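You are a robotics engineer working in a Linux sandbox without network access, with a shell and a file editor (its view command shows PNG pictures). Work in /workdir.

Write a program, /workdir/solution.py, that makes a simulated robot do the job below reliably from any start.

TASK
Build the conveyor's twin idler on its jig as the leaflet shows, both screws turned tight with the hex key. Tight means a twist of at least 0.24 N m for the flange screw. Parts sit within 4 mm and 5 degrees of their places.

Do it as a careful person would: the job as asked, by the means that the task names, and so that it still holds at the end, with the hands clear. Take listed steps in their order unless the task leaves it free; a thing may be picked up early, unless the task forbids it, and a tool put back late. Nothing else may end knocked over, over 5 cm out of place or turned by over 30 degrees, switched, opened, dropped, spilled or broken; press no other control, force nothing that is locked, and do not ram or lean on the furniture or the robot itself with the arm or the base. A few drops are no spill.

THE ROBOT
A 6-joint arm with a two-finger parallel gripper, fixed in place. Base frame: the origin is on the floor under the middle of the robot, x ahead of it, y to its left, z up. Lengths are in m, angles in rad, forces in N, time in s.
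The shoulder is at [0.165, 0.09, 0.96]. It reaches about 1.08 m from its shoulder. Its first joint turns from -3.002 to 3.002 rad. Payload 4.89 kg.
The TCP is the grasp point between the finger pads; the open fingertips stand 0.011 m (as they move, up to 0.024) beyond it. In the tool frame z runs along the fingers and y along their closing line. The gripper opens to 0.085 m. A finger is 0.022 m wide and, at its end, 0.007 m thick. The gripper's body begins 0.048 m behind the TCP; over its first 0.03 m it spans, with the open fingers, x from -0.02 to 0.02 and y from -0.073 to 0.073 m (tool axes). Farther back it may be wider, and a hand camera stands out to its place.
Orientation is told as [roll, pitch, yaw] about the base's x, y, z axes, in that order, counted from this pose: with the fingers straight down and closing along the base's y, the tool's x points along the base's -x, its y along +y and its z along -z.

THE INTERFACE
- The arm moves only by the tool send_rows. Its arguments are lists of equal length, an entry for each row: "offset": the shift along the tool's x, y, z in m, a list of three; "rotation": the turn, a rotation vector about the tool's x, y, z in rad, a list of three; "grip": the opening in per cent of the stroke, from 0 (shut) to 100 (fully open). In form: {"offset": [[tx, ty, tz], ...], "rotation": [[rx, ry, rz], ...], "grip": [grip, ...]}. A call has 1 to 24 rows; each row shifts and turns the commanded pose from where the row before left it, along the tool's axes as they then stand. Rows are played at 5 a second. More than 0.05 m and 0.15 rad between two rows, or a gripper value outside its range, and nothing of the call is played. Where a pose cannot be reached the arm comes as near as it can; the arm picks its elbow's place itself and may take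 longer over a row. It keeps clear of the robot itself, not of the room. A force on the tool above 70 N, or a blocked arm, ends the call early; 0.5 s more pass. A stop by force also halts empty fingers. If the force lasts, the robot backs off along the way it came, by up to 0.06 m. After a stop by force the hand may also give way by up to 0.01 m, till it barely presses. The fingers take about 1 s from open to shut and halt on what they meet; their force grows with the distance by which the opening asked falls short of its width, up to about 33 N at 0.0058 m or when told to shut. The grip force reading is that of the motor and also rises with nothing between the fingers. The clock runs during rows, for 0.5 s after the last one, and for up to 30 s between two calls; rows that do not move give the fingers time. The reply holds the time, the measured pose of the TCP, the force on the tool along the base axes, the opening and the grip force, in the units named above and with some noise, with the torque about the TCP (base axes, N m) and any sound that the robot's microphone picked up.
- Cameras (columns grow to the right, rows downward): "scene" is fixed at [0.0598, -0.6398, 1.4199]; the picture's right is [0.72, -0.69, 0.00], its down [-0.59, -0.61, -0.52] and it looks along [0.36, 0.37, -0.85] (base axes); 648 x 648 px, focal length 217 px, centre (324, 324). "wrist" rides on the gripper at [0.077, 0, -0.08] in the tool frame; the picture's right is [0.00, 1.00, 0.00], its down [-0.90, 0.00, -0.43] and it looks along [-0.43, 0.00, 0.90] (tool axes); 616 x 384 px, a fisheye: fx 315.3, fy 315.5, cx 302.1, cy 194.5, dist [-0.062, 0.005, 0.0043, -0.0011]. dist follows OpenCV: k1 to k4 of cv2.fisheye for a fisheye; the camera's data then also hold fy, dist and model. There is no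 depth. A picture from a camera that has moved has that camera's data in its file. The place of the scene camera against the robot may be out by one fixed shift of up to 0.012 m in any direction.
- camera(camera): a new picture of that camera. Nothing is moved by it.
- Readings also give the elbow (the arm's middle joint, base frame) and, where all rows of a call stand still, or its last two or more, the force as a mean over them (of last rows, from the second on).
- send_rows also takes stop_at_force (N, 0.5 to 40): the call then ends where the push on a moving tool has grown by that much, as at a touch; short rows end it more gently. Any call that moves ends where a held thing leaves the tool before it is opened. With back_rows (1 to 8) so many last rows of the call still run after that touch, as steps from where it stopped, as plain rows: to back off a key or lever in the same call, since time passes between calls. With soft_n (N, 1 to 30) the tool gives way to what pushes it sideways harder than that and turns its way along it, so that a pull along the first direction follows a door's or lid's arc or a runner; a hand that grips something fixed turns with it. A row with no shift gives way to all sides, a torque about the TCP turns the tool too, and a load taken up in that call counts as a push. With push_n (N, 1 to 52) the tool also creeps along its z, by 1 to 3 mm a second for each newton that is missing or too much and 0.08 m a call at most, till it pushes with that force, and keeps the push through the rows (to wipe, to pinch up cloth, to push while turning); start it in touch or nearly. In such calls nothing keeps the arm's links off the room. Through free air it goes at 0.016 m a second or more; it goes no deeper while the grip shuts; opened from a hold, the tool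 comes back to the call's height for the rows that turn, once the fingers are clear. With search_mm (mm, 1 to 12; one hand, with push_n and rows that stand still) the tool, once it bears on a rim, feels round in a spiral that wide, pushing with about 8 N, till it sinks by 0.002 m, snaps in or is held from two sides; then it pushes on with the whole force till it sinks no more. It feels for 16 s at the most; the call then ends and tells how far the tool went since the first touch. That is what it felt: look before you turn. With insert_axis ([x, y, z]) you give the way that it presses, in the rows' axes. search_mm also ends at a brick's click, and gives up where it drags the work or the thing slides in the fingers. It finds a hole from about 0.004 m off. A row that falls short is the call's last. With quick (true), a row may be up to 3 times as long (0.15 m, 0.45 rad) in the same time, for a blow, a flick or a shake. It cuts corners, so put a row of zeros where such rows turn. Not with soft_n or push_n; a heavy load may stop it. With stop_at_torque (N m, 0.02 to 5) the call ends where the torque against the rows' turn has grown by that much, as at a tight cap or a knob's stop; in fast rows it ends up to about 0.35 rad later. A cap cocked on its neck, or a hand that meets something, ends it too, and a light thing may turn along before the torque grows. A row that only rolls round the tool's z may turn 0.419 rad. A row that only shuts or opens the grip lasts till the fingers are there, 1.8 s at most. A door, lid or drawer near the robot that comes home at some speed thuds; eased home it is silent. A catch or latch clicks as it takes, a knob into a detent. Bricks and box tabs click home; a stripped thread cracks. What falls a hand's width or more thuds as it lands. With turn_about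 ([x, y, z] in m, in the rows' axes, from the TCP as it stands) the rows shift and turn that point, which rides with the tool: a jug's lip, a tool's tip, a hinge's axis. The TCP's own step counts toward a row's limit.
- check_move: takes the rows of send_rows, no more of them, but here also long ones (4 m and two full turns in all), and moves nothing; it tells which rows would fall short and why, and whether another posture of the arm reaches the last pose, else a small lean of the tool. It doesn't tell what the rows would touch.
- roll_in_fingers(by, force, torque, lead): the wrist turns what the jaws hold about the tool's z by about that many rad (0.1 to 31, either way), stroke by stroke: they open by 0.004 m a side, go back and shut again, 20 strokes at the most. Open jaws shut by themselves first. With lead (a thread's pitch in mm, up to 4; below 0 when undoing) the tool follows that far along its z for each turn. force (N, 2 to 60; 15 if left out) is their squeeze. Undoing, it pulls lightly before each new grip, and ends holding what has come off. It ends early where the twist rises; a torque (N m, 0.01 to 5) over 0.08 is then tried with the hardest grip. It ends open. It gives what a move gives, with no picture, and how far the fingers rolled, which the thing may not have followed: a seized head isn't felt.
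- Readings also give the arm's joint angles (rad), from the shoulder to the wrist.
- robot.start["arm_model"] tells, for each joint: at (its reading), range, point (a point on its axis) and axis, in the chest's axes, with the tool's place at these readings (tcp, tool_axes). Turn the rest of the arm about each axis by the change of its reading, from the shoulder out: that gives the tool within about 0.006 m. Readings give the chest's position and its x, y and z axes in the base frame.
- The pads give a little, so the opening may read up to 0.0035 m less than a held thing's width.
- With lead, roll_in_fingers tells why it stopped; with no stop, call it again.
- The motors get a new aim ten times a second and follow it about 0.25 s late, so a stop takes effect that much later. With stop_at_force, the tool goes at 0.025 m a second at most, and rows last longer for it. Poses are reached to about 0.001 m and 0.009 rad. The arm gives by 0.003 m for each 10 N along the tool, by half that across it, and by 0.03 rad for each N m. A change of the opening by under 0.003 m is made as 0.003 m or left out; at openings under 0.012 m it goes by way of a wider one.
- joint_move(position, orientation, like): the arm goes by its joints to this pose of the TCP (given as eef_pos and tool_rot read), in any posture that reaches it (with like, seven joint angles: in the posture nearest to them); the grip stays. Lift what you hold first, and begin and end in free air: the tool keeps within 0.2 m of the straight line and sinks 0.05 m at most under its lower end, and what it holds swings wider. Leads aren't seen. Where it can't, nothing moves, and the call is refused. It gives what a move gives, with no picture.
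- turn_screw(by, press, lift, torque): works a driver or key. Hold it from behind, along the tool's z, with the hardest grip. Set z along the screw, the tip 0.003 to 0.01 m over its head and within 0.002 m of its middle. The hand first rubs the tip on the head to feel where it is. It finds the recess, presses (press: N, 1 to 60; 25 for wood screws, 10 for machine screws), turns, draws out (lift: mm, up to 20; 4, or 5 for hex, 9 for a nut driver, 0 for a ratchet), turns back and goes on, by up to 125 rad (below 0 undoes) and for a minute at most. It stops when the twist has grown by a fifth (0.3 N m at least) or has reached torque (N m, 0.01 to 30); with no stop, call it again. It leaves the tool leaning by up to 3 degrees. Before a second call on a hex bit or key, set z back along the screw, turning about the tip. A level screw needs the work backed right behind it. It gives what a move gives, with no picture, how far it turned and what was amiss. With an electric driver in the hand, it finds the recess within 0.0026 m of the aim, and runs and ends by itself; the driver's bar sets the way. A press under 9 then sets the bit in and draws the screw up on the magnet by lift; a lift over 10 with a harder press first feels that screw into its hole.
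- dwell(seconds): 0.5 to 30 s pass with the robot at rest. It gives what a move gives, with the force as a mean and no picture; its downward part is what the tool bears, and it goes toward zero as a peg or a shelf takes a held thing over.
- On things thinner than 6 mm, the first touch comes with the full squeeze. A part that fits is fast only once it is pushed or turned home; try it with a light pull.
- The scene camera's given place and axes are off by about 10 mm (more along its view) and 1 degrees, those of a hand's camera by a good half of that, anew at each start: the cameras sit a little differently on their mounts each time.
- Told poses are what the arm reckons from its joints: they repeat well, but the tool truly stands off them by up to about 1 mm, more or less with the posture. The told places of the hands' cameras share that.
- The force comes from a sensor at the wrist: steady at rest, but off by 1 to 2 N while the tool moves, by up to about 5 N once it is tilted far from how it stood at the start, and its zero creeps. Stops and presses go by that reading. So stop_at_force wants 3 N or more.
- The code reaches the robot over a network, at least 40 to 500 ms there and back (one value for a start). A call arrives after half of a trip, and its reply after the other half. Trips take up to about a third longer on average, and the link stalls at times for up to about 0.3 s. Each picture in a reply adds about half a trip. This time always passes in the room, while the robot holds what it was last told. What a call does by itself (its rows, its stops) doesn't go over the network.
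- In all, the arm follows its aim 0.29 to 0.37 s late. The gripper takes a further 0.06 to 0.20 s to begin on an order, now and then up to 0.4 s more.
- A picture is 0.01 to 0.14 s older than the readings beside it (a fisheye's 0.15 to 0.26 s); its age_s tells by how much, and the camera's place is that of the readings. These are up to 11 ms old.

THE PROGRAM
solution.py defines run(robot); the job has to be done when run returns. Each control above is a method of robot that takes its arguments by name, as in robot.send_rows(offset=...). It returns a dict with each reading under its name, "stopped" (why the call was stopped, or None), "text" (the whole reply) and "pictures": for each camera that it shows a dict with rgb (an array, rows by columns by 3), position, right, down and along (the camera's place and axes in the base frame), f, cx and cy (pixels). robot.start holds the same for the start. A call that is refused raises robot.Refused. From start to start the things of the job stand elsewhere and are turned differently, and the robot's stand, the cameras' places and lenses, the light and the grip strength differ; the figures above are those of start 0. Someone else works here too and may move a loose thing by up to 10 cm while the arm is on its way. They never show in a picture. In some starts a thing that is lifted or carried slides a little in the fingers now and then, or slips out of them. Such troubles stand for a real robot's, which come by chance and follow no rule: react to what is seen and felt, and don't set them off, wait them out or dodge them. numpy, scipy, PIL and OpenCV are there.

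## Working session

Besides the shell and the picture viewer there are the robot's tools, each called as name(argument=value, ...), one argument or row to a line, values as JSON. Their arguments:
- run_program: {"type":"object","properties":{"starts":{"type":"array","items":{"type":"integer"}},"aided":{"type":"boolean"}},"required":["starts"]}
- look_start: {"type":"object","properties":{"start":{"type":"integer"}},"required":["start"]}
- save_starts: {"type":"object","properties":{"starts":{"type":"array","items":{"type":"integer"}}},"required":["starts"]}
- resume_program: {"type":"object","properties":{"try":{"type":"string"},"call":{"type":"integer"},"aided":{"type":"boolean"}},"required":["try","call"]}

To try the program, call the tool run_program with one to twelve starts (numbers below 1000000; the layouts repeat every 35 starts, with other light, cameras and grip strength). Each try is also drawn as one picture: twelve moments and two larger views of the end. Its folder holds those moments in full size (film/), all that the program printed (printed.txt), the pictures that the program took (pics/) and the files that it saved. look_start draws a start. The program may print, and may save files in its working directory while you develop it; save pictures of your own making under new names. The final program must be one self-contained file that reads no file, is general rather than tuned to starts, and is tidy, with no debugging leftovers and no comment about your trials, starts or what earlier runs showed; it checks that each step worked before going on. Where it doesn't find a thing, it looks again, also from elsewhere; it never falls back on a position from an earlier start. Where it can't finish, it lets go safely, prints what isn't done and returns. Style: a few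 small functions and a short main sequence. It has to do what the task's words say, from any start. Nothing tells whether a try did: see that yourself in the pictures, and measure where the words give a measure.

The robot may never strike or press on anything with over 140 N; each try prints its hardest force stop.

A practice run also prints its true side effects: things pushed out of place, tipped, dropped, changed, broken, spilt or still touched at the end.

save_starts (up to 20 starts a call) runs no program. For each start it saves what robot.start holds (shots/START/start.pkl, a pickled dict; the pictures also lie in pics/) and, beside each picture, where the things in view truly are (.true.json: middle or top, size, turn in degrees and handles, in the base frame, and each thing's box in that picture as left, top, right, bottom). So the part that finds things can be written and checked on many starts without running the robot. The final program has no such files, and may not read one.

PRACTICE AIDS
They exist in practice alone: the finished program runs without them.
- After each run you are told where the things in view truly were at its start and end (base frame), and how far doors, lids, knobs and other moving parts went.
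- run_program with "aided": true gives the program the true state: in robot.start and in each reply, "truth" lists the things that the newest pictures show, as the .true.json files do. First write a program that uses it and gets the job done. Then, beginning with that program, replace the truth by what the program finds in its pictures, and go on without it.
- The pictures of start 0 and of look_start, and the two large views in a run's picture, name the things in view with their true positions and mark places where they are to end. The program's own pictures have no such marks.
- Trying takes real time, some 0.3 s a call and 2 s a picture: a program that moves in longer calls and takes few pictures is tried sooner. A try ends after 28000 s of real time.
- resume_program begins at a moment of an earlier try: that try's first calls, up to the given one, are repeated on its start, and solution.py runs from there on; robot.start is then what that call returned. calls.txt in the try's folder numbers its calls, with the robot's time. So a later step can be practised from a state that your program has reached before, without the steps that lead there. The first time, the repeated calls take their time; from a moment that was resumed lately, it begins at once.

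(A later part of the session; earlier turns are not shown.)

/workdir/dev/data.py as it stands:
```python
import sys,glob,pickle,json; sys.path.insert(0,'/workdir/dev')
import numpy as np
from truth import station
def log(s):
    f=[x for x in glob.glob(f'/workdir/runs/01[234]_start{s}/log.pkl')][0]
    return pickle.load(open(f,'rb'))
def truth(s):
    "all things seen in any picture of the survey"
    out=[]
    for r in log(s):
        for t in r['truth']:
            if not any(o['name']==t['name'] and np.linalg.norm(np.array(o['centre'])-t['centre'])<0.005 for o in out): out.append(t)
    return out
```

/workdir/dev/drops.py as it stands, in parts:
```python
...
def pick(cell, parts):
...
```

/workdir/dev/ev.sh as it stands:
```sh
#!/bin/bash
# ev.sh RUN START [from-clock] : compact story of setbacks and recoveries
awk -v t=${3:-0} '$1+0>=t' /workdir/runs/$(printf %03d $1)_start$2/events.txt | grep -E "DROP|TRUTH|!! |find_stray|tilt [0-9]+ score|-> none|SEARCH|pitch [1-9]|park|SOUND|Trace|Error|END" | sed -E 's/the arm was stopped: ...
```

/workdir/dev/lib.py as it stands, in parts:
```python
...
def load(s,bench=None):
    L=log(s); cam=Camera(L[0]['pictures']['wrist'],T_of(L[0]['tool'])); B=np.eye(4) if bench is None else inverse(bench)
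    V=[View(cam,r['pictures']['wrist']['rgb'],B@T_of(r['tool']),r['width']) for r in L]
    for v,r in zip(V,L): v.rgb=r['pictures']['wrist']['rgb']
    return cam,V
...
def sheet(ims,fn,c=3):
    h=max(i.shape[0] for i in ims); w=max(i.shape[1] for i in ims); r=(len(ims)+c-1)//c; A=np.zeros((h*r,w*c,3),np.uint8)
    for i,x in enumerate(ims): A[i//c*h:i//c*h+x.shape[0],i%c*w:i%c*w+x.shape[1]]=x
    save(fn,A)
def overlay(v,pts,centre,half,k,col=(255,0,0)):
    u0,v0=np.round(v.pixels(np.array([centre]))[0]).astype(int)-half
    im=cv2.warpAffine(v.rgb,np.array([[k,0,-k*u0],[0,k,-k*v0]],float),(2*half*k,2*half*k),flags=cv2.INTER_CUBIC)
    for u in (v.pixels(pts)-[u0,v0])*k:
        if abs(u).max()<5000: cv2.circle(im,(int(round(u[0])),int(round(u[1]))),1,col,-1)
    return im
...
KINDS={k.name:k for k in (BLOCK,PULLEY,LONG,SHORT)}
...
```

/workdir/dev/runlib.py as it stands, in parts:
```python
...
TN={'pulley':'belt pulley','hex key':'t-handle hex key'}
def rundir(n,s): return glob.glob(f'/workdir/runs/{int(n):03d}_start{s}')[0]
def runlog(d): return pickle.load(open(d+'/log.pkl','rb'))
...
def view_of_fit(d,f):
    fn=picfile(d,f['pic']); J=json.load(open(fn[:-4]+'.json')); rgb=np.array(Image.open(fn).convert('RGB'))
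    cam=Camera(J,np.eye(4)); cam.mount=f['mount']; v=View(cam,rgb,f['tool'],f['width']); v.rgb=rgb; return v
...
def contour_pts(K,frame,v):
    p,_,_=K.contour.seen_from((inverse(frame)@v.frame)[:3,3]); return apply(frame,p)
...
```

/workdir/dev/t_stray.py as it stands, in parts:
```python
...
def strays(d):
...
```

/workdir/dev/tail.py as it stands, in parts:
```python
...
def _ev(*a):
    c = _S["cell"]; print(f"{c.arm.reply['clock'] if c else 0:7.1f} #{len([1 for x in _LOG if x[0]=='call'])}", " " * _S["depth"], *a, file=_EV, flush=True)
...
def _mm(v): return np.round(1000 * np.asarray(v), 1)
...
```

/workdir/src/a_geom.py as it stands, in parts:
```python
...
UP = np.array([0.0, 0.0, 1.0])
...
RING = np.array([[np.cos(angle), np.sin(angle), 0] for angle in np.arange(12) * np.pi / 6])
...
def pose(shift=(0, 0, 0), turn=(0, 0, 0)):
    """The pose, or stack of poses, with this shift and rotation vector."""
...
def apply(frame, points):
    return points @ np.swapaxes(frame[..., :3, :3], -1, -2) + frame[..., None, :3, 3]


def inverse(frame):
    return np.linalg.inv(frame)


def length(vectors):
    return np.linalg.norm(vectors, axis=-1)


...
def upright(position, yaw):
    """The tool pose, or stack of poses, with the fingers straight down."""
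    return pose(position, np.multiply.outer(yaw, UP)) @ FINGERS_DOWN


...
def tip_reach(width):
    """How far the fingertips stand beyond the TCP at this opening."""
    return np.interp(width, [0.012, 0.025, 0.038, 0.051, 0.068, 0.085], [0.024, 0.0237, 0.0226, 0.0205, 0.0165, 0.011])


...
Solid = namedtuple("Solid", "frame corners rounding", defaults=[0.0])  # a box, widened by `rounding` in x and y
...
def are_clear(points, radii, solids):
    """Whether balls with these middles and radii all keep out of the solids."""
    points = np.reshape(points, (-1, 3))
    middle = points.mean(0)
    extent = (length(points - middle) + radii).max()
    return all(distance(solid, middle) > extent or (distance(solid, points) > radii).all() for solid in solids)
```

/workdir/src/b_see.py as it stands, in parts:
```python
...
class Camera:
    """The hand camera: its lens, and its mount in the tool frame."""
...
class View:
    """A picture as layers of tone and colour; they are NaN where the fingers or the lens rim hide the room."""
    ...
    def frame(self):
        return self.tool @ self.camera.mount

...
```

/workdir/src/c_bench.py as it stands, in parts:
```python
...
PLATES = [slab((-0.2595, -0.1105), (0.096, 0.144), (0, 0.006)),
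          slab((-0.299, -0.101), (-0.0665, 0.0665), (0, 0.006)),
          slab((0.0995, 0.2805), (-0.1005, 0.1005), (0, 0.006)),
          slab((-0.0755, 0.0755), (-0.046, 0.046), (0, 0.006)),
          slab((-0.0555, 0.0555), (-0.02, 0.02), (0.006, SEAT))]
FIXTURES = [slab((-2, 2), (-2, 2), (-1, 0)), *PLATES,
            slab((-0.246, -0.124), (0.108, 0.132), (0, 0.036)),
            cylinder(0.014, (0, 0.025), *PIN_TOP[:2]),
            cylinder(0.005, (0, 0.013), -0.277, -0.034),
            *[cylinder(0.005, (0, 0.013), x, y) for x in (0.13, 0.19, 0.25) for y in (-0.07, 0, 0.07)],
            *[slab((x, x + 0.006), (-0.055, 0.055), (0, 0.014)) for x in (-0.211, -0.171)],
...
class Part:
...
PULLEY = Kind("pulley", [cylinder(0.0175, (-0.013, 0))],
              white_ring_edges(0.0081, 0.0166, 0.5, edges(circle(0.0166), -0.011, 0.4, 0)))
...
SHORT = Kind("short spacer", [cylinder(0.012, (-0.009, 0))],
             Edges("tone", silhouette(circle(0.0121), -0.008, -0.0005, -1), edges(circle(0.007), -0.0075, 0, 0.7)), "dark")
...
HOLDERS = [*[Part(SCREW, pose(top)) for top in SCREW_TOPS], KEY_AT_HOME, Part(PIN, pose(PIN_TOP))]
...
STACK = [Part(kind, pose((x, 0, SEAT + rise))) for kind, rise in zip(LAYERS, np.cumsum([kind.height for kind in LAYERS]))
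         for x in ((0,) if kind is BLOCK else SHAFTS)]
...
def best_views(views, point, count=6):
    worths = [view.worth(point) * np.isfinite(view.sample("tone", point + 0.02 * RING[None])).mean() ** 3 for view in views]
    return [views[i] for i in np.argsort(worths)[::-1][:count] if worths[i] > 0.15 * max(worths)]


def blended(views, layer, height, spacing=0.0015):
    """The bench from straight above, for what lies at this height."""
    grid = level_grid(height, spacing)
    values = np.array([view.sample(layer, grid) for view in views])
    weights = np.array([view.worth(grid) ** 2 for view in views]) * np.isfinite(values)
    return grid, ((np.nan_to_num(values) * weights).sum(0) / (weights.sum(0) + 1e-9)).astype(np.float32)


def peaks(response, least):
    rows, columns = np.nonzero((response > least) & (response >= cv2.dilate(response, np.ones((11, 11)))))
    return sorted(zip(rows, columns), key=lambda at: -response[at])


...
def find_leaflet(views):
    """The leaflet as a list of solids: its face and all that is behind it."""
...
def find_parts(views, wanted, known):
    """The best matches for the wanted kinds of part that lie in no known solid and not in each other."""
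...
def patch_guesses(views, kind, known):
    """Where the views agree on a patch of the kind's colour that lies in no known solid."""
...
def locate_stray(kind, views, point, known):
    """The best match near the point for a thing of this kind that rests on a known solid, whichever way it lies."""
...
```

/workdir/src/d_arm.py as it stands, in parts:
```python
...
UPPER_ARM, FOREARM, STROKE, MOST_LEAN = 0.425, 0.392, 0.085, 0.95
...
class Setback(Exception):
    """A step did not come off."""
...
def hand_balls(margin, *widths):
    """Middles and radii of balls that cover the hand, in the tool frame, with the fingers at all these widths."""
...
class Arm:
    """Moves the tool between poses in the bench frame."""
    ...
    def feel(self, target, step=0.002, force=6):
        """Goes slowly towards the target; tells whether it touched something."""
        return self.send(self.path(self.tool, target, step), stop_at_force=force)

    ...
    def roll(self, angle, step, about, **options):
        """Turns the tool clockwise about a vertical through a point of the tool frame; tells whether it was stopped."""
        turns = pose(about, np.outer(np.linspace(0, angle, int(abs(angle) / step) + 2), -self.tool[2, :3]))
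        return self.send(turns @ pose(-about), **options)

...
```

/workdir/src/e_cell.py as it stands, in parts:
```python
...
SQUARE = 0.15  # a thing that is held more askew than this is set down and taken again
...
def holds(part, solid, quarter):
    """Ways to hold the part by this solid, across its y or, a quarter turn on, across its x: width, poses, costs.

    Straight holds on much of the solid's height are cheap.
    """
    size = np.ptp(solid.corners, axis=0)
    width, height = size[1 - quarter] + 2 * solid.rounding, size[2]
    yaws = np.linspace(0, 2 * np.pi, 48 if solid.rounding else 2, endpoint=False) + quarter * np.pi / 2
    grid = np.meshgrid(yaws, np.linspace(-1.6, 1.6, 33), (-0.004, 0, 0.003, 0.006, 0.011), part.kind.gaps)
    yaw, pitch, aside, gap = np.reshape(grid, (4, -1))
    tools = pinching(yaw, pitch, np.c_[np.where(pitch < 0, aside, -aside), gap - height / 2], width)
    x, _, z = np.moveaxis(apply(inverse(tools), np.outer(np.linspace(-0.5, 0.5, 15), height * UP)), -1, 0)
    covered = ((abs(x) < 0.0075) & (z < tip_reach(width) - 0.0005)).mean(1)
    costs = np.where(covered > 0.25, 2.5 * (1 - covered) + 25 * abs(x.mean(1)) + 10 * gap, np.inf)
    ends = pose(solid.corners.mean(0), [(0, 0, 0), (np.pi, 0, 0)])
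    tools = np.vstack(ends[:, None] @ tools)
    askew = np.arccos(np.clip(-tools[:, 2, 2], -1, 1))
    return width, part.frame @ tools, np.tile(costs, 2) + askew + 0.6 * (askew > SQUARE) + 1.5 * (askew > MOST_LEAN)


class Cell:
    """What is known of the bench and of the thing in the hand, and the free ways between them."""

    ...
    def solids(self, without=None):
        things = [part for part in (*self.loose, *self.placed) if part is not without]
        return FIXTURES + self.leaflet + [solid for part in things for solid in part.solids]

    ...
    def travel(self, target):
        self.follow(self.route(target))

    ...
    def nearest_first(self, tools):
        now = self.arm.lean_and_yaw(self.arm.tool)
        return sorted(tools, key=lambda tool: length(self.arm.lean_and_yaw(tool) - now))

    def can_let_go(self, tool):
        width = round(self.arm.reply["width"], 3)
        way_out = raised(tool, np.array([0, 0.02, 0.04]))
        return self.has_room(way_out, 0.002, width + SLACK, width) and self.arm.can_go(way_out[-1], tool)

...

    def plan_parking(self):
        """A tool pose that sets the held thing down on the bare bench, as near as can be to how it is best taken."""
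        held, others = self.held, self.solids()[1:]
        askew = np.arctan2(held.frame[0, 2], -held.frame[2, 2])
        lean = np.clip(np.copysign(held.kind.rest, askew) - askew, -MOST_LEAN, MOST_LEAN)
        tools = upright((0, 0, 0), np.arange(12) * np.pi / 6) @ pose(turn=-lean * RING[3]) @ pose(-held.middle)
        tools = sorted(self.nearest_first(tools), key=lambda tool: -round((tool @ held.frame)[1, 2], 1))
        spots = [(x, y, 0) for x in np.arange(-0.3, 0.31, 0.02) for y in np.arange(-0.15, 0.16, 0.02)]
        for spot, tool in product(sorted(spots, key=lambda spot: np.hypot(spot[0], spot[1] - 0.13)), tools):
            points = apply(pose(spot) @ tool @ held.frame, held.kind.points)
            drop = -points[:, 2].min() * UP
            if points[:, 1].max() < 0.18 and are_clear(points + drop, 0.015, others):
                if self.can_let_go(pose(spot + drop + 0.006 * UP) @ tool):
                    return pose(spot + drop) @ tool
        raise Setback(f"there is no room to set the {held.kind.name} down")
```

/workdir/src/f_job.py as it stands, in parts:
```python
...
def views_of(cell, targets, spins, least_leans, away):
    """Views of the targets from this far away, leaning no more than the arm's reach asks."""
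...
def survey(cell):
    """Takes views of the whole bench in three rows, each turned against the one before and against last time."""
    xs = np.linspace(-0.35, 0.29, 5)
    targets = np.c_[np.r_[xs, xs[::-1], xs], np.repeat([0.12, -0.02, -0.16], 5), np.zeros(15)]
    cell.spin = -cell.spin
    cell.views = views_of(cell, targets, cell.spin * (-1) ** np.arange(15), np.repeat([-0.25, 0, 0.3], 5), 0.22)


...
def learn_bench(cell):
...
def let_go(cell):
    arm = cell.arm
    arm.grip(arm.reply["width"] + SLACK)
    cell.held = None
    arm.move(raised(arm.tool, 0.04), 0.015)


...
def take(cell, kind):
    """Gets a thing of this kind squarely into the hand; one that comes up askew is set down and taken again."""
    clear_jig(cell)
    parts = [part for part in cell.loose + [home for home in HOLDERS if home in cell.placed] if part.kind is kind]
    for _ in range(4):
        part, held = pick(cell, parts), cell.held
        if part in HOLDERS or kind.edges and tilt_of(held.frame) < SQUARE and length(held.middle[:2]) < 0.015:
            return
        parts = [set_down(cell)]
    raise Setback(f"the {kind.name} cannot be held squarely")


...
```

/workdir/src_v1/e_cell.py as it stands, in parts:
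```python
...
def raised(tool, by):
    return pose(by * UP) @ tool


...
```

```bash
cd /workdir && dev/ev.sh 23 9 | grep -A14 "DROP" | head -40; cat dev/t_exam.py dev/runlib.py; python3 - <<'E'
import pickle,numpy as np
L=pickle.load(open('/workdir/runs/023_start9/log.pkl','rb'));e=L[-1]
for t in e[3]:
    if 'pulley' in t['name']: print(np.round(1000*(np.linalg.inv(e[1])@np.r_[t['centre'],1])[:3]),t['tilt'],t['yaw'])
E
```

```text
 164.4 #103 DROP pulley way tcp[ 4.7 108.7 152.8] w34.4
 170.5 #107 TRUTH []
 400.0 #255 -> short spacer at [ 72. -18.6 10.9] tilt 0 pitch 6 slack 15 w 24
 522.9 #330 !! ('the long spacer is not where it was') tcp[-188.9 -121.1 59.6] w39.6
 666.1 #431 -> long spacer at [-91.6 31.2 13.7] tilt 17 pitch 23 slack 15 w 24
 672.2 #434 park 
 727.7 #474 -> pulley at [323.8 -2.5 6.6] tilt 0 pitch 6 slack 15 w 35
 738.9 #482 DROP pulley way tcp[196.7 -2.8 153.2] w34.4
 745.0 #486 TRUTH []
 843.1 #562 -> pulley at [328.4 -38.7 6.7] tilt 0 pitch 11 slack 15 w 35
 849.0 #565 park 
 877.5 #587 DROP pulley way tcp[ 0.4 75.1 153.3] w33.6
 883.6 #591 TRUTH []
 993.8 #677 DROP pulley way tcp[ -0.8 28.5 153.3] w34.0
 999.9 #681 TRUTH []
 1135.9 #784 -> pulley at [ 287.9 -152.2 6.7] tilt 0 pitch 29 slack 12 w 35
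 1146.3 #792 DROP pulley way tcp[180.9 -93.7 152.4] w34.0
 1152.3 #796 TRUTH []
 1239.5 #869 find_stray pulley
 1283.8 #888 -> none
 1283.8 #888 !! ('what is needed next was not found in a place where the hand has room') tcp[ -24.1 -188. 132.7] w85.2
 1373.2 #960 find_stray pulley
 1373.2 #960 -> none
 1373.2 #960 !! ('what is needed next was not found in a place where the hand has room') tcp[ 250.2 -109. 210.1] w85.2
 1475.9 #1030 find_stray pulley
 1475.9 #1030 -> none
 1475.9 #1030 !! ('what is needed next was not found in a place where the hand has room') tcp[ 249.5 -109. 210.3] w85.2
 1581.1 #1100 find_stray pulley
 1624.0 #1119 -> none
 1651.8 #1138 !! ('what is needed next was not found in a place where the hand has room') tcp[ -30.1 -186.4 134. ] w85.2
 1737.5 #1209 find_stray pulley
# overlay of locate_stray on the four views from a given picture number on
from runlib import *
import sys
np.set_printoptions(suppress=True,linewidth=200)
d=rundir(sys.argv[1],sys.argv[2]); K=[k for k in KINDS.values() if sys.argv[3] in k.name][0]; clock=float(sys.argv[4]); F=[]; t=0
for x in runlog(d):
    if x[0]=='call' and x[3]['clock']: t=x[3]['clock']
    if x[0]=='view' and t<=clock: F.append(x[1])
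F=F[-4:]; V=[view_of_fit(d,f) for f in F]; aim=V[-1].tool[:3,3]+0.1*V[-1].tool[:3,2]; p,t=true_centre(F[-1],K.name,aim)
r=locate_stray(K,V,aim,FIXTURES); print(r.score,np.round(1000*centre_of(K,r.frame),1),np.degrees(np.arccos(r.frame[2,2])),'true',p is not None and (np.round(1000*p,1),t['tilt']))
sheet([overlay(v,contour_pts(K,r.frame,v),aim,*((40,3) if K.depth<0.05 else (120,1))) for v in V],'look.png',4)
from lib import *
import os
from PIL import Image
KINDS.update({k.name:k for k in (SCREW,KEY,PIN)})
TN={'pulley':'belt pulley','hex key':'t-handle hex key'}
def rundir(n,s): return glob.glob(f'/workdir/runs/{int(n):03d}_start{s}')[0]
def runlog(d): return pickle.load(open(d+'/log.pkl','rb'))
def picfile(d,n):
    F=sorted(glob.glob(d+'/pics/*_wrist.png'),key=lambda f:int(os.path.basename(f).split('_')[0])); return F[n]
def view_of_fit(d,f):
    fn=picfile(d,f['pic']); J=json.load(open(fn[:-4]+'.json')); rgb=np.array(Image.open(fn).convert('RGB'))
    cam=Camera(J,np.eye(4)); cam.mount=f['mount']; v=View(cam,rgb,f['tool'],f['width']); v.rgb=rgb; return v
def true_of(f,frame=None):
    k=KINDS[f['kind']]; mid=Part(k,f['guess'] if frame is None else frame).middle
    T=[(apply(inverse(f['bench']),np.array([t['centre']]))[0],t) for t in f['truth'] or [] if t['name']==TN.get(k.name,k.name)]
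    return min(T,key=lambda t:length(t[0]-mid),default=(None,None))
def show_fit(d,f,half=75,k=3):
    v=view_of_fit(d,f); K=KINDS[f['kind']]
    return overlay(v,apply(f['frame'],K.model[:,:3]),Part(K,f['guess']).middle,half,k)
def contour_pts(K,frame,v):
    p,_,_=K.contour.seen_from((inverse(frame)@v.frame)[:3,3]); return apply(frame,p)
def true_centre(f,name,near):
    T=[(apply(inverse(f['bench']),np.array([t['centre']]))[0],t) for t in f['truth'] or [] if t['name']==TN.get(name,name)]
    return min(T,key=lambda t:length(t[0]-near),default=(None,None))
def centre_of(K,F): return F[:3,3]-F[:3,2]*K.depth/2
[36. -0. 37.] 0 29.0
[-35.  -1.  59.] 0 28.0
[-36.  -0.  37.] 0 -147.0
[175. -84.  22.] 90 138.0
[-36.  -0.  92.] 180 84.0
[36. -0. 59.] 0 58.0
```

```bash
cd /workdir && cat > dev/t_find.py <<'E'
# find_stray guesses on the survey before a clock: RUN START kindword clock x y z(mm, truth)
from runlib import *
import sys
np.set_printoptions(suppress=True,linewidth=200)
d=rundir(sys.argv[1],sys.argv[2]); K=[k for k in KINDS.values() if sys.argv[3] in k.name][0]; clock=float(sys.argv[4]); P=np.array(sys.argv[5:8],float)/1000; F=[]; t=0
for x in runlog(d):
    if x[0]=='call' and x[3]['clock']: t=x[3]['clock']
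    if x[0]=='view' and t<=clock: F.append(x[1])
V=[view_of_fit(d,f) for f in F[-15:]]
G=patch_guesses(V,K,FIXTURES)
for g in G:
    r=locate_stray(K,V,g,FIXTURES); print(np.round(1000*g),round(r.score,2),np.round(1000*r.middle),round(np.degrees(np.arccos(r.frame[2,2]))))
r=locate_stray(K,V,P,FIXTURES); print('at truth',round(r.score,2),np.round(1000*r.middle),round(np.degrees(np.arccos(r.frame[2,2]))))
sheet([overlay(v,contour_pts(K,r.frame,v),P,50,2) for v in best_views(V,P,4)],'look.png',4)
E
cd dev && OMP_NUM_THREADS=1 python3 t_find.py 23 9 pulley 1239.6 175 -84 22; cat lib.py | head -60
```

```text
[363. 198. 124.] -0.28 [354. 191. 118.] 101
[-185. -207.   46.] 0.0 [-187. -222.   43.] 87
[ -71. -210.   46.] -0.03 [ -69. -222.   47.] 97
[-123. -220.   80.] -0.1 [-128. -233.   83.] 83
[ -71. -225.   25.] 0.07 [ -77. -222.   30.] 83
[ -14. -195.   25.] 0.28 [ -21. -201.   17.] 71
[ -93. -153.  124.] -0.05 [ -96. -145.  137.] 92
[-119. -187.   25.] 0.25 [-132. -195.   20.] 91
[ -23. -204.   10.] 0.27 [  -7. -205.   15.] 101
[-140. -186.   25.] 0.21 [-132. -194.   22.] 90
[-141. -255.   46.] -0.13 [-133. -224.   66.] 111
[-126. -256.   46.] -0.12 [-121. -235.   58.] 13
at truth 0.18 [178. -90.  27.] 73
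import sys,glob; sys.path.insert(0,'/workdir/dev')
for f in sorted(glob.glob('/workdir/src/*.py')): exec(compile(open(f).read(),f,'exec'))
from data import *
import time
def T_of(pR):
    T=np.eye(4); T[:3,3],T[:3,:3]=pR; return T
def true_bench(s):
    O,a,_=station(s); return pose([*O,0.72],a*UP)
def load(s,bench=None):
    L=log(s); cam=Camera(L[0]['pictures']['wrist'],T_of(L[0]['tool'])); B=np.eye(4) if bench is None else inverse(bench)
    V=[View(cam,r['pictures']['wrist']['rgb'],B@T_of(r['tool']),r['width']) for r in L]
    for v,r in zip(V,L): v.rgb=r['pictures']['wrist']['rgb']
    return cam,V
def save(fn,im): cv2.imwrite('/workdir/pics/'+fn,np.ascontiguousarray(im[...,::-1]))
def sheet(ims,fn,c=3):
    h=max(i.shape[0] for i in ims); w=max(i.shape[1] for i in ims); r=(len(ims)+c-1)//c; A=np.zeros((h*r,w*c,3),np.uint8)
    for i,x in enumerate(ims): A[i//c*h:i//c*h+x.shape[0],i%c*w:i%c*w+x.shape[1]]=x
    save(fn,A)
def overlay(v,pts,centre,half,k,col=(255,0,0)):
    u0,v0=np.round(v.pixels(np.array([centre]))[0]).astype(int)-half
    im=cv2.warpAffine(v.rgb,np.array([[k,0,-k*u0],[0,k,-k*v0]],float),(2*half*k,2*half*k),flags=cv2.INTER_CUBIC)
    for u in (v.pixels(pts)-[u0,v0])*k:
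        if abs(u).max()<5000: cv2.circle(im,(int(round(u[0])),int(round(u[1]))),1,col,-1)
    return im
def loadc(s,fitted=False):
    m,F=pickle.load(open(f'/workdir/cache/cal{s}.pkl','rb')); B=true_bench(s)@(F if fitted else np.eye(4))
    cam,V=load(s,B); cam.mount=m; return cam,V[2:]
KINDS={k.name:k for k in (BLOCK,PULLEY,LONG,SHORT)}
class Fake:
    def __init__(s,st): s.start=pickle.load(open(f'/workdir/shots/{st}/start.pkl','rb'))
def fake_cell(s):
    arm=Arm(Fake(s)); arm.bench=true_bench(s); a=station(s)[1]
    arm.can_go=lambda *T: all(wrap(arm.posture(t).heading+a)>-1.93 for t in T)
    c=Cell(arm); foot,P=pickle.load(open(f'/workdir/cache/parts{s}.pkl','rb'))
    c.leaflet=[Solid(foot@CARD, box((-0.214, 0.214), (-0.305, 0.03), (-0.14, 0.008)))]; c.loose=[Part(KINDS[n],F,sc) for n,F,sc in P]; return c
```

View /workdir/pics/look.png

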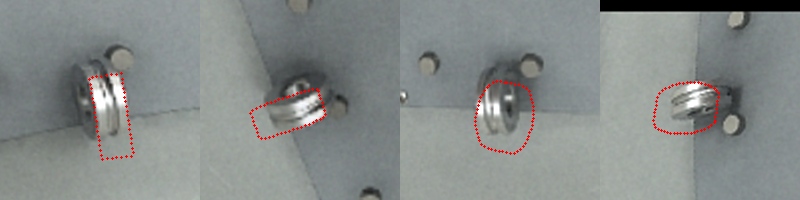

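```bash
cd /workdir && cat dev/t_stray.py | head -30; for s in 9 14 15 16 17 18; do dev/ev.sh 23 $s | grep -E "DROP (pul|long|short|bear)|find_stray (pul|long|short|bear)" | cut -c1-50 | tr '\n' ';' | sed -E 's/ +/ /g; s/ way tcp[^;]*//g' | cut -c1-400; echo; done; for s in 8 10 11 12 13; do dev/ev.sh 22 $s | grep -A1 -E "find_stray" | cut -c1-70; done
```

```text
from runlib import *
np.set_printoptions(suppress=True,linewidth=200)
def group(d,tag):
    F=[x[1] for x in runlog(d) if x[0]=='view' and x[1]['tag']==tag]; return F,[view_of_fit(d,f) for f in F]
def strays(d):
    out=[]
    for tag in sorted({x[1]['tag'] for x in runlog(d) if x[0]=='view' and x[1]['tag'].startswith('close')}):
        name=tag.split(' ',2)[2]; K=[k for k in KINDS.values() if TN.get(k.name,k.name)==name][0]
        F,V=group(d,tag); 
        if not F: continue
        aim=V[0].tool[:3,3]+0.1*V[0].tool[:3,2]; p,t=true_centre(F[0],K.name,aim)
        if p is not None and not (t['tilt']<10): out.append((K,p,t,V))
    return out
if __name__=='__main__':
  ims=[]
  for s in map(int,sys.argv[2:]):
    d=rundir(sys.argv[1],s); _,S=group(d,'survey'); known=FIXTURES+find_leaflet(S)
    P=find_parts(S,[p.kind for p in STACK],known); known=known+[x for p in P for x in p.solids]
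    print(s,'parts',len(P),[(p.kind.name[:2],round(p.score,2)) for p in P if p.score<0.5])
    G={}
    for K,p,t,V in strays(d):
        if K not in G:
            t0=time.time(); G[K]=[locate_stray(K,S,g,known) for g in patch_guesses(S,K,known)]; print('  ',K.name,' '.join(f"{q.score:.2f}@{np.round(1000*q.middle).astype(int)}".replace('[ ','[') for q in sorted(G[K],key=lambda q:-q.score)[:5]),f'{time.time()-t0:.0f}s')
        q=min(G[K],key=lambda q:length(centre_of(K,q.frame)-p),default=None)
        if q is None: print('    none'); continue
        r=locate_stray(K,V,q.middle,known); tl=lambda q:round(np.degrees(np.arccos(q.frame[2,2])))
        print('     true',np.round(1000*p),t['tilt'],'| far #',G[K].index(q),f'{q.score:.2f}',np.round(1000*(centre_of(K,q.frame)-p)),tl(q),f'| close {r.score:.2f}',np.round(1000*(centre_of(K,r.frame)-p),1),tl(r))
        ims+=[overlay(v,contour_pts(K,r.frame,v),p,*((40,3) if K.depth<0.05 else (120,1))) for v in V[:3]]
  sheet(ims,f'look{sys.argv[2]}.png',6)
 164.4 #103 DROP pulley; 738.9 #482 DROP pulley; 877.5 #587 DROP pulley; 993.8 #677 DROP pulley; 1146.3 #792 DROP pulley; 1239.5 #869 find_stray pulley; 1373.2 #960 find_stray pulley; 1475.9 #1030 find_stray pulley; 1581.1 #1100 find_stray pulley; 1737.5 #1209 find_stray pulley; 1841.2 #1278 find_stray pulley; 1994.2 #1385 find_stray pulley;


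 126.3 #78 DROP bearing block; 608.1 #366 DROP pulley; 959.2 #587 DROP pulley; 1123.9 #701 DROP pulley; 1247.0 #788 DROP pulley;

 280.4 #177 DROP short spacer; 396.0 #267 DROP short spacer; 545.7 #377 DROP pulley;

 236.3 #128 DROP pulley; 935.9 #509 DROP long spacer; 1042.8 #583 find_stray long spacer; 1232.5 #695 find_stray long spacer;

 281.0 #191 DROP short spacer; 515.0 #370 DROP long spacer; 606.3 #460 find_stray long spacer;

 630.1 #422 find_stray long spacer
 675.2 #441 -> none
```

```bash
cd /workdir && for s in 17 18; do dev/ev.sh 23 $s | grep -A1 -E "find_stray long"; done; cat > dev/t_find2.py <<'E'
from runlib import *
import sys
np.set_printoptions(suppress=True,linewidth=200)
def case(run,s,word,clock):
    d=rundir(run,s); K=[k for k in KINDS.values() if word in k.name][0]; F=[]; t=0
    for x in runlog(d):
        if x[0]=='call' and x[3]['clock']: t=x[3]['clock']
        if x[0]=='view' and t<=clock: F.append(x[1])
    F=F[-15:]; V=[view_of_fit(d,f) for f in F]
    T={tuple(np.round(1000*apply(inverse(f['bench']),np.array([t['centre']]))[0])):t for f in F for t in f['truth'] if t['name']==TN.get(K.name,K.name) and 45<t['tilt']<135}
    known=FIXTURES+find_leaflet(V)+[x for p in HOLDERS+STACK for x in p.solids]; P=find_parts(V,[p.kind for p in STACK],known)
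    return K,V,np.array(list(T)[0])/1000,known+[x for p in P for x in p.solids]
C=[case(23,9,'pulley',1239.6),case(23,17,'long',1042.9),case(23,18,'long',606.4)]
pickle.dump([(K.name,[(v.rgb,v.tool,v.camera.__dict__) for v in V],p,[tuple(s) for s in known]) for K,V,p,known in C],open('/workdir/cache/strays.pkl','wb'))
ims=[]
for K,V,p,known in C:
    grid,layer=blended(V,'tone',0.025); ims.append(np.repeat(np.clip(layer*150,0,255).astype(np.uint8)[::-1,:,None],3,2)); print(K.name,p)
sheet(ims,'look.png',2)
E
cd dev && OMP_NUM_THREADS=1 python3 t_find2.py
```

```text
 1042.8 #583 find_stray long spacer
 1086.5 #599 -> [ 75.5 -114.1 12.5] tilt 90 score 0.50
--
 1232.5 #695 find_stray long spacer
 1278.6 #711 -> [ 75.6 -114.2 12.6] tilt 90 score 0.51
 606.3 #460 find_stray long spacer
 647.8 #476 -> [298.1 -77.8 12.9] tilt 89 score 0.55
pulley [ 0.175 -0.084  0.022]
long spacer [ 0.076 -0.114  0.011]
long spacer [ 0.298 -0.079  0.012]
```

View /workdir/pics/look.png

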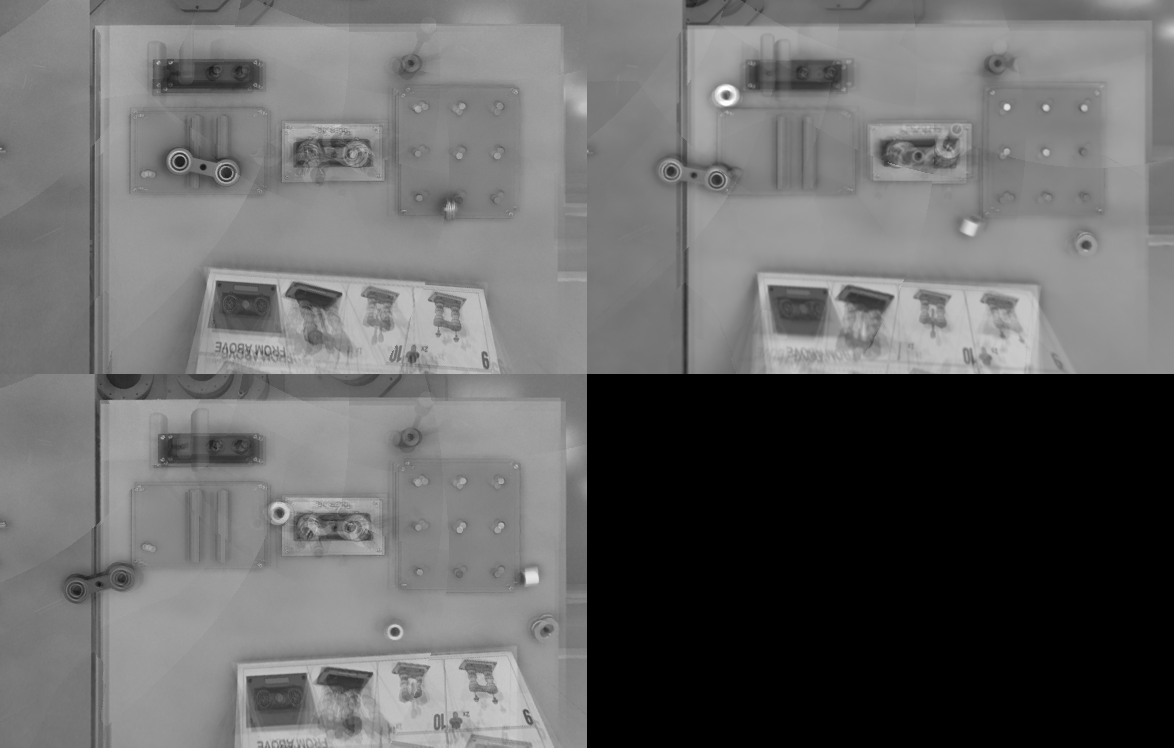

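```bash
cd /workdir && cat > dev/t_find3.py <<'E'
from runlib import *
import sys
np.set_printoptions(suppress=True,linewidth=200)
def cases(fn='/workdir/cache/strays.pkl'):
    for name,VV,p,known in pickle.load(open(fn,'rb')):
        cam=Camera.__new__(Camera); cam.__dict__=VV[0][2]; V=[]
        for rgb,tool,_ in VV:
            v=View(cam,rgb,tool,0.085); v.rgb=rgb; V.append(v)
        yield KINDS[name],V,p,[Solid(*s) for s in known]
if __name__=='__main__':
  ims=[]
  for K,V,p,known in cases():
    for v in V:
        t=np.log(v.layers['tone']+0.1); v.layers['busy']=3*abs(cv2.GaussianBlur(t,(0,0),1)-cv2.GaussianBlur(t,(0,0),4))*3
    K.colour='busy'; K.contour.glossy=True
    G=patch_guesses(V,K,known); print(K.name,p)
    for g in G:
        r=locate_stray(K,V,g,known); print('  ',np.round(1000*g),round(r.score,2),np.round(1000*r.middle),round(np.degrees(np.arccos(r.frame[2,2]))))
    r=locate_stray(K,V,p,known); print('   at truth',round(r.score,2),np.round(1000*r.middle),round(np.degrees(np.arccos(r.frame[2,2]))))
    ims+=[overlay(v,contour_pts(K,r.frame,v),p,50,2) for v in best_views(V,p,4)]
  sheet(ims,'look.png',4)
E
cd dev && OMP_NUM_THREADS=1 python3 t_find3.py
```

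```text
pulley [ 0.175 -0.084  0.022]
   [ 199. -211.  124.] -0.42 [ 200. -208.  119.] 83
   [-360. -208.   10.] -0.18 [-355. -216.   13.] 87
   [-377. -216.  124.] -0.36 [-385. -222.  179.] 81
   [-366. -184.   46.] -0.41 [-367. -184.   47.] 80
   [-357.   62.   10.] -0.1 [-353.   71.   17.] 100
   [-356.  -96.   10.] -0.14 [-319.  -85.   11.] 73
   [-356. -154.   10.] -0.16 [-357. -152.    1.] 5
   [-356.   39.   10.] -0.12 [-354.   35.   13.] 97
   [-359.   93.   10.] -0.04 [-305.  108.   17.] 92
   [-264.   95.  124.] -0.42 [-262.   75.  139.] 92
   [-377. -120.  124.] -0.41 [-376. -111.  124.] 93
   [-356.  -22.   10.] -0.12 [-333.  -16.   24.] 77
   at truth -0.18 [218. -93.  32.] 54
long spacer [ 0.076 -0.114  0.011]
   [-356. -241.   10.] -0.05 [-357. -235.   12.] 88
   [-356. -189.   10.] -0.22 [-358. -195.    2.] 75
   [-357.  -97.   10.] -0.17 [-358. -106.    3.] 91
   [-356. -208.   10.] -0.04 [-356. -206.   13.] 100
   [-357. -141.   10.] -0.16 [-358. -138.    4.] 99
   [-333.   69.  124.] -0.38 [-337.  111.  115.] 87
   [-357.   59.   10.] -0.11 [-357.   51.    6.] 90
   [-357.  -70.   10.] -0.18 [-357.  -78.    4.] 86
   [-323. -228.  124.] -0.39 [-318. -237.  124.] 106
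   [-356.  104.   10.] -0.18 [-357.  102.    2.] 92
   [  60. -210.  124.] -0.45 [  64. -207.  127.] 80
   [-356.  138.   10.] -0.1 [-408.  149.   20.] 117
   at truth -0.02 [ 59. -70.  12.] 90
long spacer [ 0.298 -0.079  0.012]
   [  91. -156.   25.] -0.05 [ 132. -133.   11.] 75
   [-480.   24.   80.] -0.34 [-463.   40.   32.] 51
   [ 240. -201.  124.] -0.42 [ 243. -203.  121.] 85
   [-357. -229.   10.] -0.14 [-358. -226.    8.] 99
   [-357. -187.   10.] -0.14 [-357. -189.    7.] 84
   [-356.  -27.   10.] -0.06 [-356.   -7.   11.] 86
   [-356. -154.   10.] -0.24 [-358. -149.    5.] 68
   [-449.   36.  124.] -0.4 [-410.   46.  106.] 89
   [-366. -127.  124.] -0.4 [-364. -125.  132.] 95
   [-356.   47.   10.] -0.04 [-389.   37.   13.] 77
   [-356.  107.   10.] -0.06 [-354.  100.   11.] 89
   [-350.   68.   46.] -0.41 [-348.   62.   51.] 87
   at truth -0.03 [ 280. -122.   12.] 83
```

View /workdir/pics/look.png

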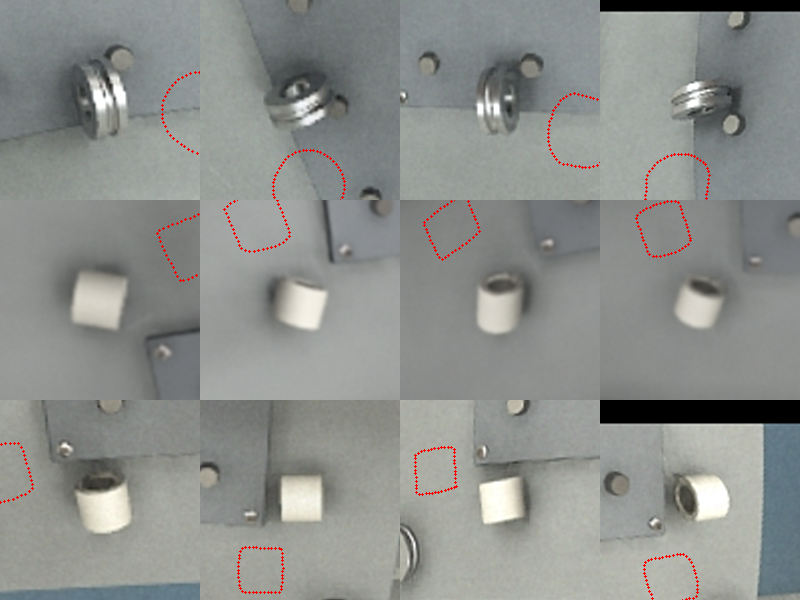

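```bash
cd /workdir && cat > dev/t_find4.py <<'E'
from t_find3 import *
def guesses(views, layer_name, known):
    grids, responses = [], []
    for height in (0.01, 0.025, 0.046, 0.08, 0.124):
        grid, layer = blended(views, layer_name, height)
        layer = cv2.GaussianBlur(layer, (0, 0), 3)
        around = np.sort([np.roll(layer, np.rint(17 * way[:2]).astype(int), (0, 1)) for way in RING], 0)
        grids.append(grid); responses.append(layer - around[-2])
    level = np.argmax(responses, 0); R=np.max(responses, 0)
    points = [(grids[level[at]][at],R[at]) for at in peaks(R, 0.04)]
    return [(point,r) for point,r in points if abs(point[1] + 0.03) < 0.23 and are_clear(point, 0.002, known)][:12]
ims=[]
for K,V,p,known in cases():
    for v in V:
        t=np.log(v.layers['tone']+0.1); v.layers['busy']=9*abs(cv2.GaussianBlur(t,(0,0),1)-cv2.GaussianBlur(t,(0,0),3))
    K.contour.glossy=True; K.contour.step=1
    print(K.name,p)
    for g,R in guesses(V,'busy',known)[:6]:
        r=locate_stray(K,V,g,known); print('  ',np.round(1000*g),round(R,2),round(r.score,2),np.round(1000*r.middle),round(np.degrees(np.arccos(r.frame[2,2]))))
    r=locate_stray(K,V,p,known); print('   at truth',round(r.score,2),np.round(1000*r.middle),round(np.degrees(np.arccos(r.frame[2,2]))))
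    ims+=[overlay(v,contour_pts(K,r.frame,v),p,50,2) for v in best_views(V,p,4)]
sheet(ims[:4],'look.png',4)
E
cd dev && OMP_NUM_THREADS=1 python3 t_find4.py
```

```text
pulley [ 0.175 -0.084  0.022]
   [-377. -222.  124.] 1.33 0.0 [-381. -219.  120.] 83
   [-204.  -10.  124.] 1.19 0.08 [-203.  -11.  102.] 90
   [-357.  179.   10.] 1.06 0.28 [-364.  173.   14.] 82
   [177. -79.  25.] 1.04 0.37 [178. -79.  23.] 74
   [ 112. -196.  124.] 1.03 0.01 [ 113. -205.  127.] 116
   [ 201. -211.  124.] 0.97 0.01 [ 167. -236.  141.] 74
   at truth 0.33 [178. -80.  22.] 105
long spacer [ 0.076 -0.114  0.011]
   [-300.  -36.   25.] 0.96 0.26 [-303.  -35.   12.] 95
   [-323. -258.  124.] 0.85 -0.03 [-330. -241.  134.] 16
   [-342.  -18.  124.] 0.84 0.03 [-344.  -18.  107.] 86
   [  57. -208.  124.] 0.78 -0.02 [  67. -231.  114.] 111
   [-498.    5.   46.] 0.73 0.28 [-534.    7.    9.] 102
   [-333.   68.  124.] 0.72 -0.1 [-343.   66.  132.] 79
   at truth 0.43 [  75. -115.   12.] 102
long spacer [ 0.298 -0.079  0.012]
   [  91. -154.   25.] 1.64 0.09 [  89. -156.   16.] 78
   [-480.   23.   80.] 1.61 -0.04 [-505.   12.   63.] 64
   [-500.   38.  124.] 1.14 -0.07 [-499.   24.  126.] 88
   [ 162. -204.  124.] 1.06 0.21 [ 178. -228.  108.] 62
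   [-366. -187.  124.] 0.98 -0.16 [-375. -186.  123.] 94
   [-450.   36.  124.] 0.93 -0.07 [-449.   19.  126.] 98
   at truth 0.5 [298. -78.  12.] 86
```

View /workdir/pics/look.png

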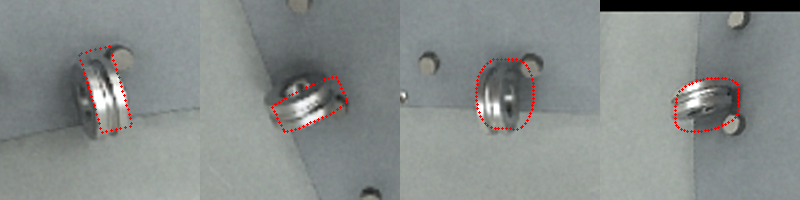

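```bash
cd /workdir && python3 - <<'E'
import re
def sub(fn,a,b):
    s=open(fn).read(); assert s.count(a)==1,(fn,a,s.count(a)); open(fn,'w').write(s.replace(a,b))
sub('src/e_cell.py','''    askew = np.arccos(np.clip(-tools[:, 2, 2], -1, 1))
    return width, part.frame @ tools, np.tile(costs, 2) + askew + 0.6 * (askew > SQUARE) + 1.5 * (askew > MOST_LEAN)
''','''    askew = np.arccos(np.clip(-tools[:, 2, 2], -1, 1))
    costs = np.tile(costs, 2) + askew + 0.6 * (askew > SQUARE) + 1.5 * (askew > MOST_LEAN)
    x, y, z = np.moveaxis(apply(inverse(tools), part.kind.points), -1, 0)
    blocked = ((abs(x) < 0.011) & (abs(y) > width / 2 + 0.001) & (z < tip_reach(width))).any(1)
    return width, part.frame @ tools, np.where(blocked, np.inf, costs)
''')
sub('src/e_cell.py','''    Straight holds on much of the solid's height are cheap.
''','''    Straight holds on much of the solid's height are cheap; nothing wider than the solid may come between the pads.
''')
s=open('src/e_cell.py').read(); i=s.index('    def plan_parking')
s=s[:i]+'''    def plan_parking(self):
        """A tool pose that sets the held thing down on the bare bench, as near as can be to how it is best taken."""
        held, others = self.held, self.solids()[1:]
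        load, askew = apply(held.frame, held.kind.points), np.arctan2(held.frame[0, 2], -held.frame[2, 2])
        lowest = np.vstack([load, hand_balls(0.002, round(self.arm.reply["width"], 3))[0]])
        spots = [(x, y, 0) for x in np.arange(-0.3, 0.31, 0.02) for y in np.arange(-0.15, 0.16, 0.02)]
        spots.sort(key=lambda spot: np.hypot(spot[0], spot[1] - 0.13))
        for lean in np.linspace(np.clip(np.copysign(held.kind.rest, askew) - askew, -MOST_LEAN, MOST_LEAN), 0, 7):
            tools = upright((0, 0, 0), np.arange(12) * np.pi / 6) @ pose(turn=-lean * RING[3]) @ pose(-held.middle)
            tools = sorted(self.nearest_first(tools), key=lambda tool: -round((tool @ held.frame)[1, 2], 1))
            rise = -apply(tools[0], lowest)[:, 2].min()
            if rise + apply(tools[0], load)[:, 2].min() > 0.012:
                continue
            for tool in (pose(spot + rise * UP) @ tool for spot, tool in product(spots, tools)):
                points = apply(tool, load)
                if points[:, 1].max() < 0.18 and are_clear(points, 0.015, others) and self.can_let_go(raised(tool, 0.006)):
                    return tool
        raise Setback(f"there is no room to set the {held.kind.name} down")
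'''
open('src/e_cell.py','w').write(s)
sub('src/f_job.py','''    for _ in range(4):
        part, held = pick''','''    for _ in range(6):
        part, held = pick''')
E
cat dev/t_dry.py | head -40; cat dev/mk.sh
```

```text
# offline dry run of the planner over the whole job
from lib import *
import sys
for s in range(int(sys.argv[1]),35,2):
    c=fake_cell(s); arm=c.arm; out=[]; t0=time.time()
    def at(tool,w):
        T=arm.bench@tool; arm.reply=dict(arm.reply,eef_pos=T[:3,3],tool_rot=Rotation.from_matrix((T@FINGERS_DOWN)[:3,:3]).as_euler('xyz'),width=w)
    def pk(parts):
        g=c.plan_grasp(parts)
        if g is None: raise Setback('no grasp '+parts[0].kind.name)
        c.placed.discard(g.part); c.loose=[p for p in c.loose if p is not g.part]; c.held=Part(g.part.kind,inverse(g.tool)@g.part.frame); at(lifted(g),g.width-0.001); return g
    def prk():
        t=c.plan_parking(); p=Part(c.held.kind,t@c.held.frame); c.held=None; c.loose.append(p); at(raised(t,0.04),0.04); return p
    try:
        zone = Solid(np.eye(4), box(SHAFTS, (0, 0), (SEAT - 0.002, 1)), 0.025)
        while iw:=[p for p in c.loose if not are_clear(apply(p.frame,p.kind.points),0,[zone])]: pk(iw); prk(); out.append('clear')
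        for step,_,aim in leaflet_steps():
            if step is run_down: aim.frame=raised(aim.frame,-5*LEAD); continue
            K=KEY if step is tighten else aim.kind
            if not c.held:
                parts=[p for p in c.loose+[h for h in HOLDERS if h in c.placed] if p.kind is K]
                for n in range(4):
                    g=pk(parts)
                    if g.part in HOLDERS:
                        if tilt_of(c.held.frame)>0.01 or abs(c.held.frame[0,3])>0.001: out.append(f'{K.name} askew {tilt_of(c.held.frame):.2f} x {c.held.frame[0,3]:.3f}')
                        break
                    if tilt_of(c.held.frame)<SQUARE and length(c.held.middle[:2])<0.015: break
                    parts=[prk()]; out.append('p'+str(n))
            if step is tighten:
                over=raised(aim.frame,KEY.depth); key=c.held.frame
                tool = over @ pose(turn=(arm.posture(over @ inverse(key)).roll + 2.9) * UP) @ inverse(key)
                if abs(arm.posture(tool).roll+2.9)>0.02 or not c.has_room([tool@pose(turn=a*UP) for a in (0,1,2,3,4,5,5.8)],0.004,0.016): out.append('TIGHTEN?')
                if s<2: out.append(f'keyz {key[2,3]:.4f}')
                continue
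            mouth=max(x.corners[1,2] for x in FIXTURES if distance(x,aim.frame[:3,3]*(1-UP))<0.04); depth=mouth+K.depth-aim.frame[2,3]
            t,short=c.plan_placing(aim,depth-0.003); at(t,0.03); c.held=None
            if short and aim not in STACK[1:3]: out.append(f'{K.name} short {short}')
            tt=c.plan_touch(aim,0.018 if K in (PULLEY,SHORT,LONG) else 0.0); c.placed.add(aim)
            if tilt_of(tt)>0.1 and aim not in STACK[1:3]: out.append(f'pitch {K.name}')
    except Setback as e: out.append('!! '+str(e))
#!/bin/bash
cd /workdir; cat src/*.py > solution.py; [ -n "$1" ] && cat dev/tail.py >> solution.py; [ -n "$2" ] && cat dev/$2.py >> solution.py; python -m pyflakes solution.py 2>/dev/null | head; python -c "import ast;ast.parse(open('solution.py').read())"; wc -l solution.py
```

```bash
cd /workdir && grep -n "blocked" src/e_cell.py && grep -n "lowest" src/e_cell.py && cd dev && (OMP_NUM_THREADS=1 timeout 550 python3 t_dry.py 0 > /tmp/d0.txt 2>&1 & OMP_NUM_THREADS=1 timeout 550 python3 t_dry.py 1 > /tmp/d1.txt 2>&1; wait; cat /tmp/d0.txt /tmp/d1.txt | cut -c1-110)
```

```text
46:    blocked = ((abs(x) < 0.011) & (abs(y) > width / 2 + 0.001) & (z < tip_reach(width))).any(1)
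47:    return width, part.frame @ tools, np.where(blocked, np.inf, costs)
79:        """The stops of a way to the target: up, across at the lowest free height, and down. None if there is none."""
161:        lowest = np.vstack([load, hand_balls(0.002, round(self.arm.reply["width"], 3))[0]])
167:            rise = -apply(tools[0], lowest)[:, 2].min()
0 p0 keyz -0.0061 keyz -0.0061 guard pin short 0.002 17s
2 clear p0 p0 p0 guard pin short 0.002 18s
4 p0 guard pin short 0.002 14s
6 p0 p0 p0 p0 guard pin short 0.002 24s
8 p0 p0 guard pin short 0.002 22s
10 clear p0 guard pin short 0.002 19s
12 p0 p0 p0 p0 guard pin short 0.002 16s
14 clear p0 p0 guard pin short 0.002 21s
16 p0 guard pin short 0.002 13s
18 guard pin short 0.002 16s
20 p0 p0 guard pin short 0.002 13s
22 p0 p0 p0 p0 guard pin short 0.002 11s
24 p0 p0 guard pin short 0.002 13s
26 p0 p0 guard pin short 0.002 14s
28 guard pin short 0.002 16s
30 guard pin short 0.002 12s
32 p0 p0 guard pin short 0.002 13s
34 p0 p0 p0 guard pin short 0.002 14s
1 p0 p0 keyz -0.0061 keyz -0.0061 guard pin short 0.002 17s
3 p0 p0 guard pin short 0.002 17s
5 p0 guard pin short 0.002 15s
7 clear clear p0 guard pin short 0.002 20s
9 p0 p0 guard pin short 0.002 18s
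11 clear p0 p0 p0 guard pin short 0.002 16s
13 p0 guard pin short 0.002 15s
15 p0 p0 p0 p0 p0 guard pin short 0.002 19s
17 p0 p0 guard pin short 0.002 18s
19 p0 guard pin short 0.002 16s
21 clear p0 p0 guard pin short 0.002 14s
23 guard pin short 0.002 11s
25 p0 p0 guard pin short 0.002 15s
27 p0 p0 guard pin short 0.002 19s
29 p0 guard pin short 0.002 13s
31 clear p0 guard pin short 0.002 16s
33 guard pin short 0.002 13s
```

```bash
cd /workdir && cat > dev/rim.py <<'E'

# ---- practice only: stand rings on their rims and photograph them
_holds = holds
def _pitched(part, solid, quarter):
    w, T, c = _holds(part, solid, quarter)
    return w, T, c + 8 * abs(np.arccos(np.clip(-(T[:, :3, 2] @ part.frame[:3, 2]), -1, 1)) - 0.9)
def _stand(cell, rng):
    held, others = cell.held, cell.solids()[1:]
    load, askew = apply(held.frame, held.kind.points), np.arctan2(held.frame[0, 2], -held.frame[2, 2])
    lean = np.copysign(np.pi / 2, askew) - askew
    for _ in range(3000):
        tool = upright((0, 0, 0), rng.uniform(0, 6.3)) @ pose(turn=-lean * RING[3]) @ pose(-held.middle)
        spot = np.array([rng.uniform(-0.3, 0.3), rng.uniform(-0.14, 0.15), 0])
        base = 0.006 * (not are_clear(spot + 0.003 * UP, -0.002, PLATES))
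        tool = pose(spot + (base - apply(tool, load)[:, 2].min()) * UP) @ tool
        if are_clear(apply(tool, load) + 0.002 * UP, 0, others) and are_clear(apply(tool, load) + 0.008 * UP, 0.006, others) and cell.can_let_go(raised(tool, 0.004)): break
    part = Part(held.kind, tool @ held.frame)
    cell.travel(raised(tool, 0.025)); cell.arm.feel(raised(tool, -0.004), force=3); let_go(cell); cell.loose.append(part); return part
def _run(robot):
    global holds
    cell = Cell(Arm(robot)); learn_bench(cell); rng = np.random.default_rng(int(abs(cell.arm.bench[0, 3]) * 1e6)); done = []
    holds = _pitched
    for kind in (PULLEY, PULLEY, SHORT, PULLEY, PULLEY):
        try:
            pick(cell, [p for p in cell.loose if p.kind is kind and p not in done]); done.append(_stand(cell, rng))
        except Setback as e:
            _ev("skip", e); let_go(cell)
    _S["tag"] = "survey"; survey(cell)
    for i, p in enumerate(done):
        nm = {"pulley": "belt pulley"}.get(p.kind.name, p.kind.name)
        T = [(apply(inverse(cell.arm.bench), np.array([t["centre"]]))[0], t) for x in _LOG if x[0] == "view" and x[1]["tag"] == "survey" for t in x[1]["truth"] if t["name"] == nm]
        c, t = min(T, key=lambda x: length(x[0] - p.middle)); _ev("STOOD", nm, _mm(c), t["tilt"])
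        if 45 < t["tilt"] < 135:
            _S["tag"] = f"close {i} {nm}"; views_of(cell, [c + rng.normal(0, 0.003, 3)] * 4, (-2.2, -0.75, 0.75, 2.2), [0] * 4, 0.1)
E
dev/mk.sh dev rim
```

```text
1395 solution.py
```

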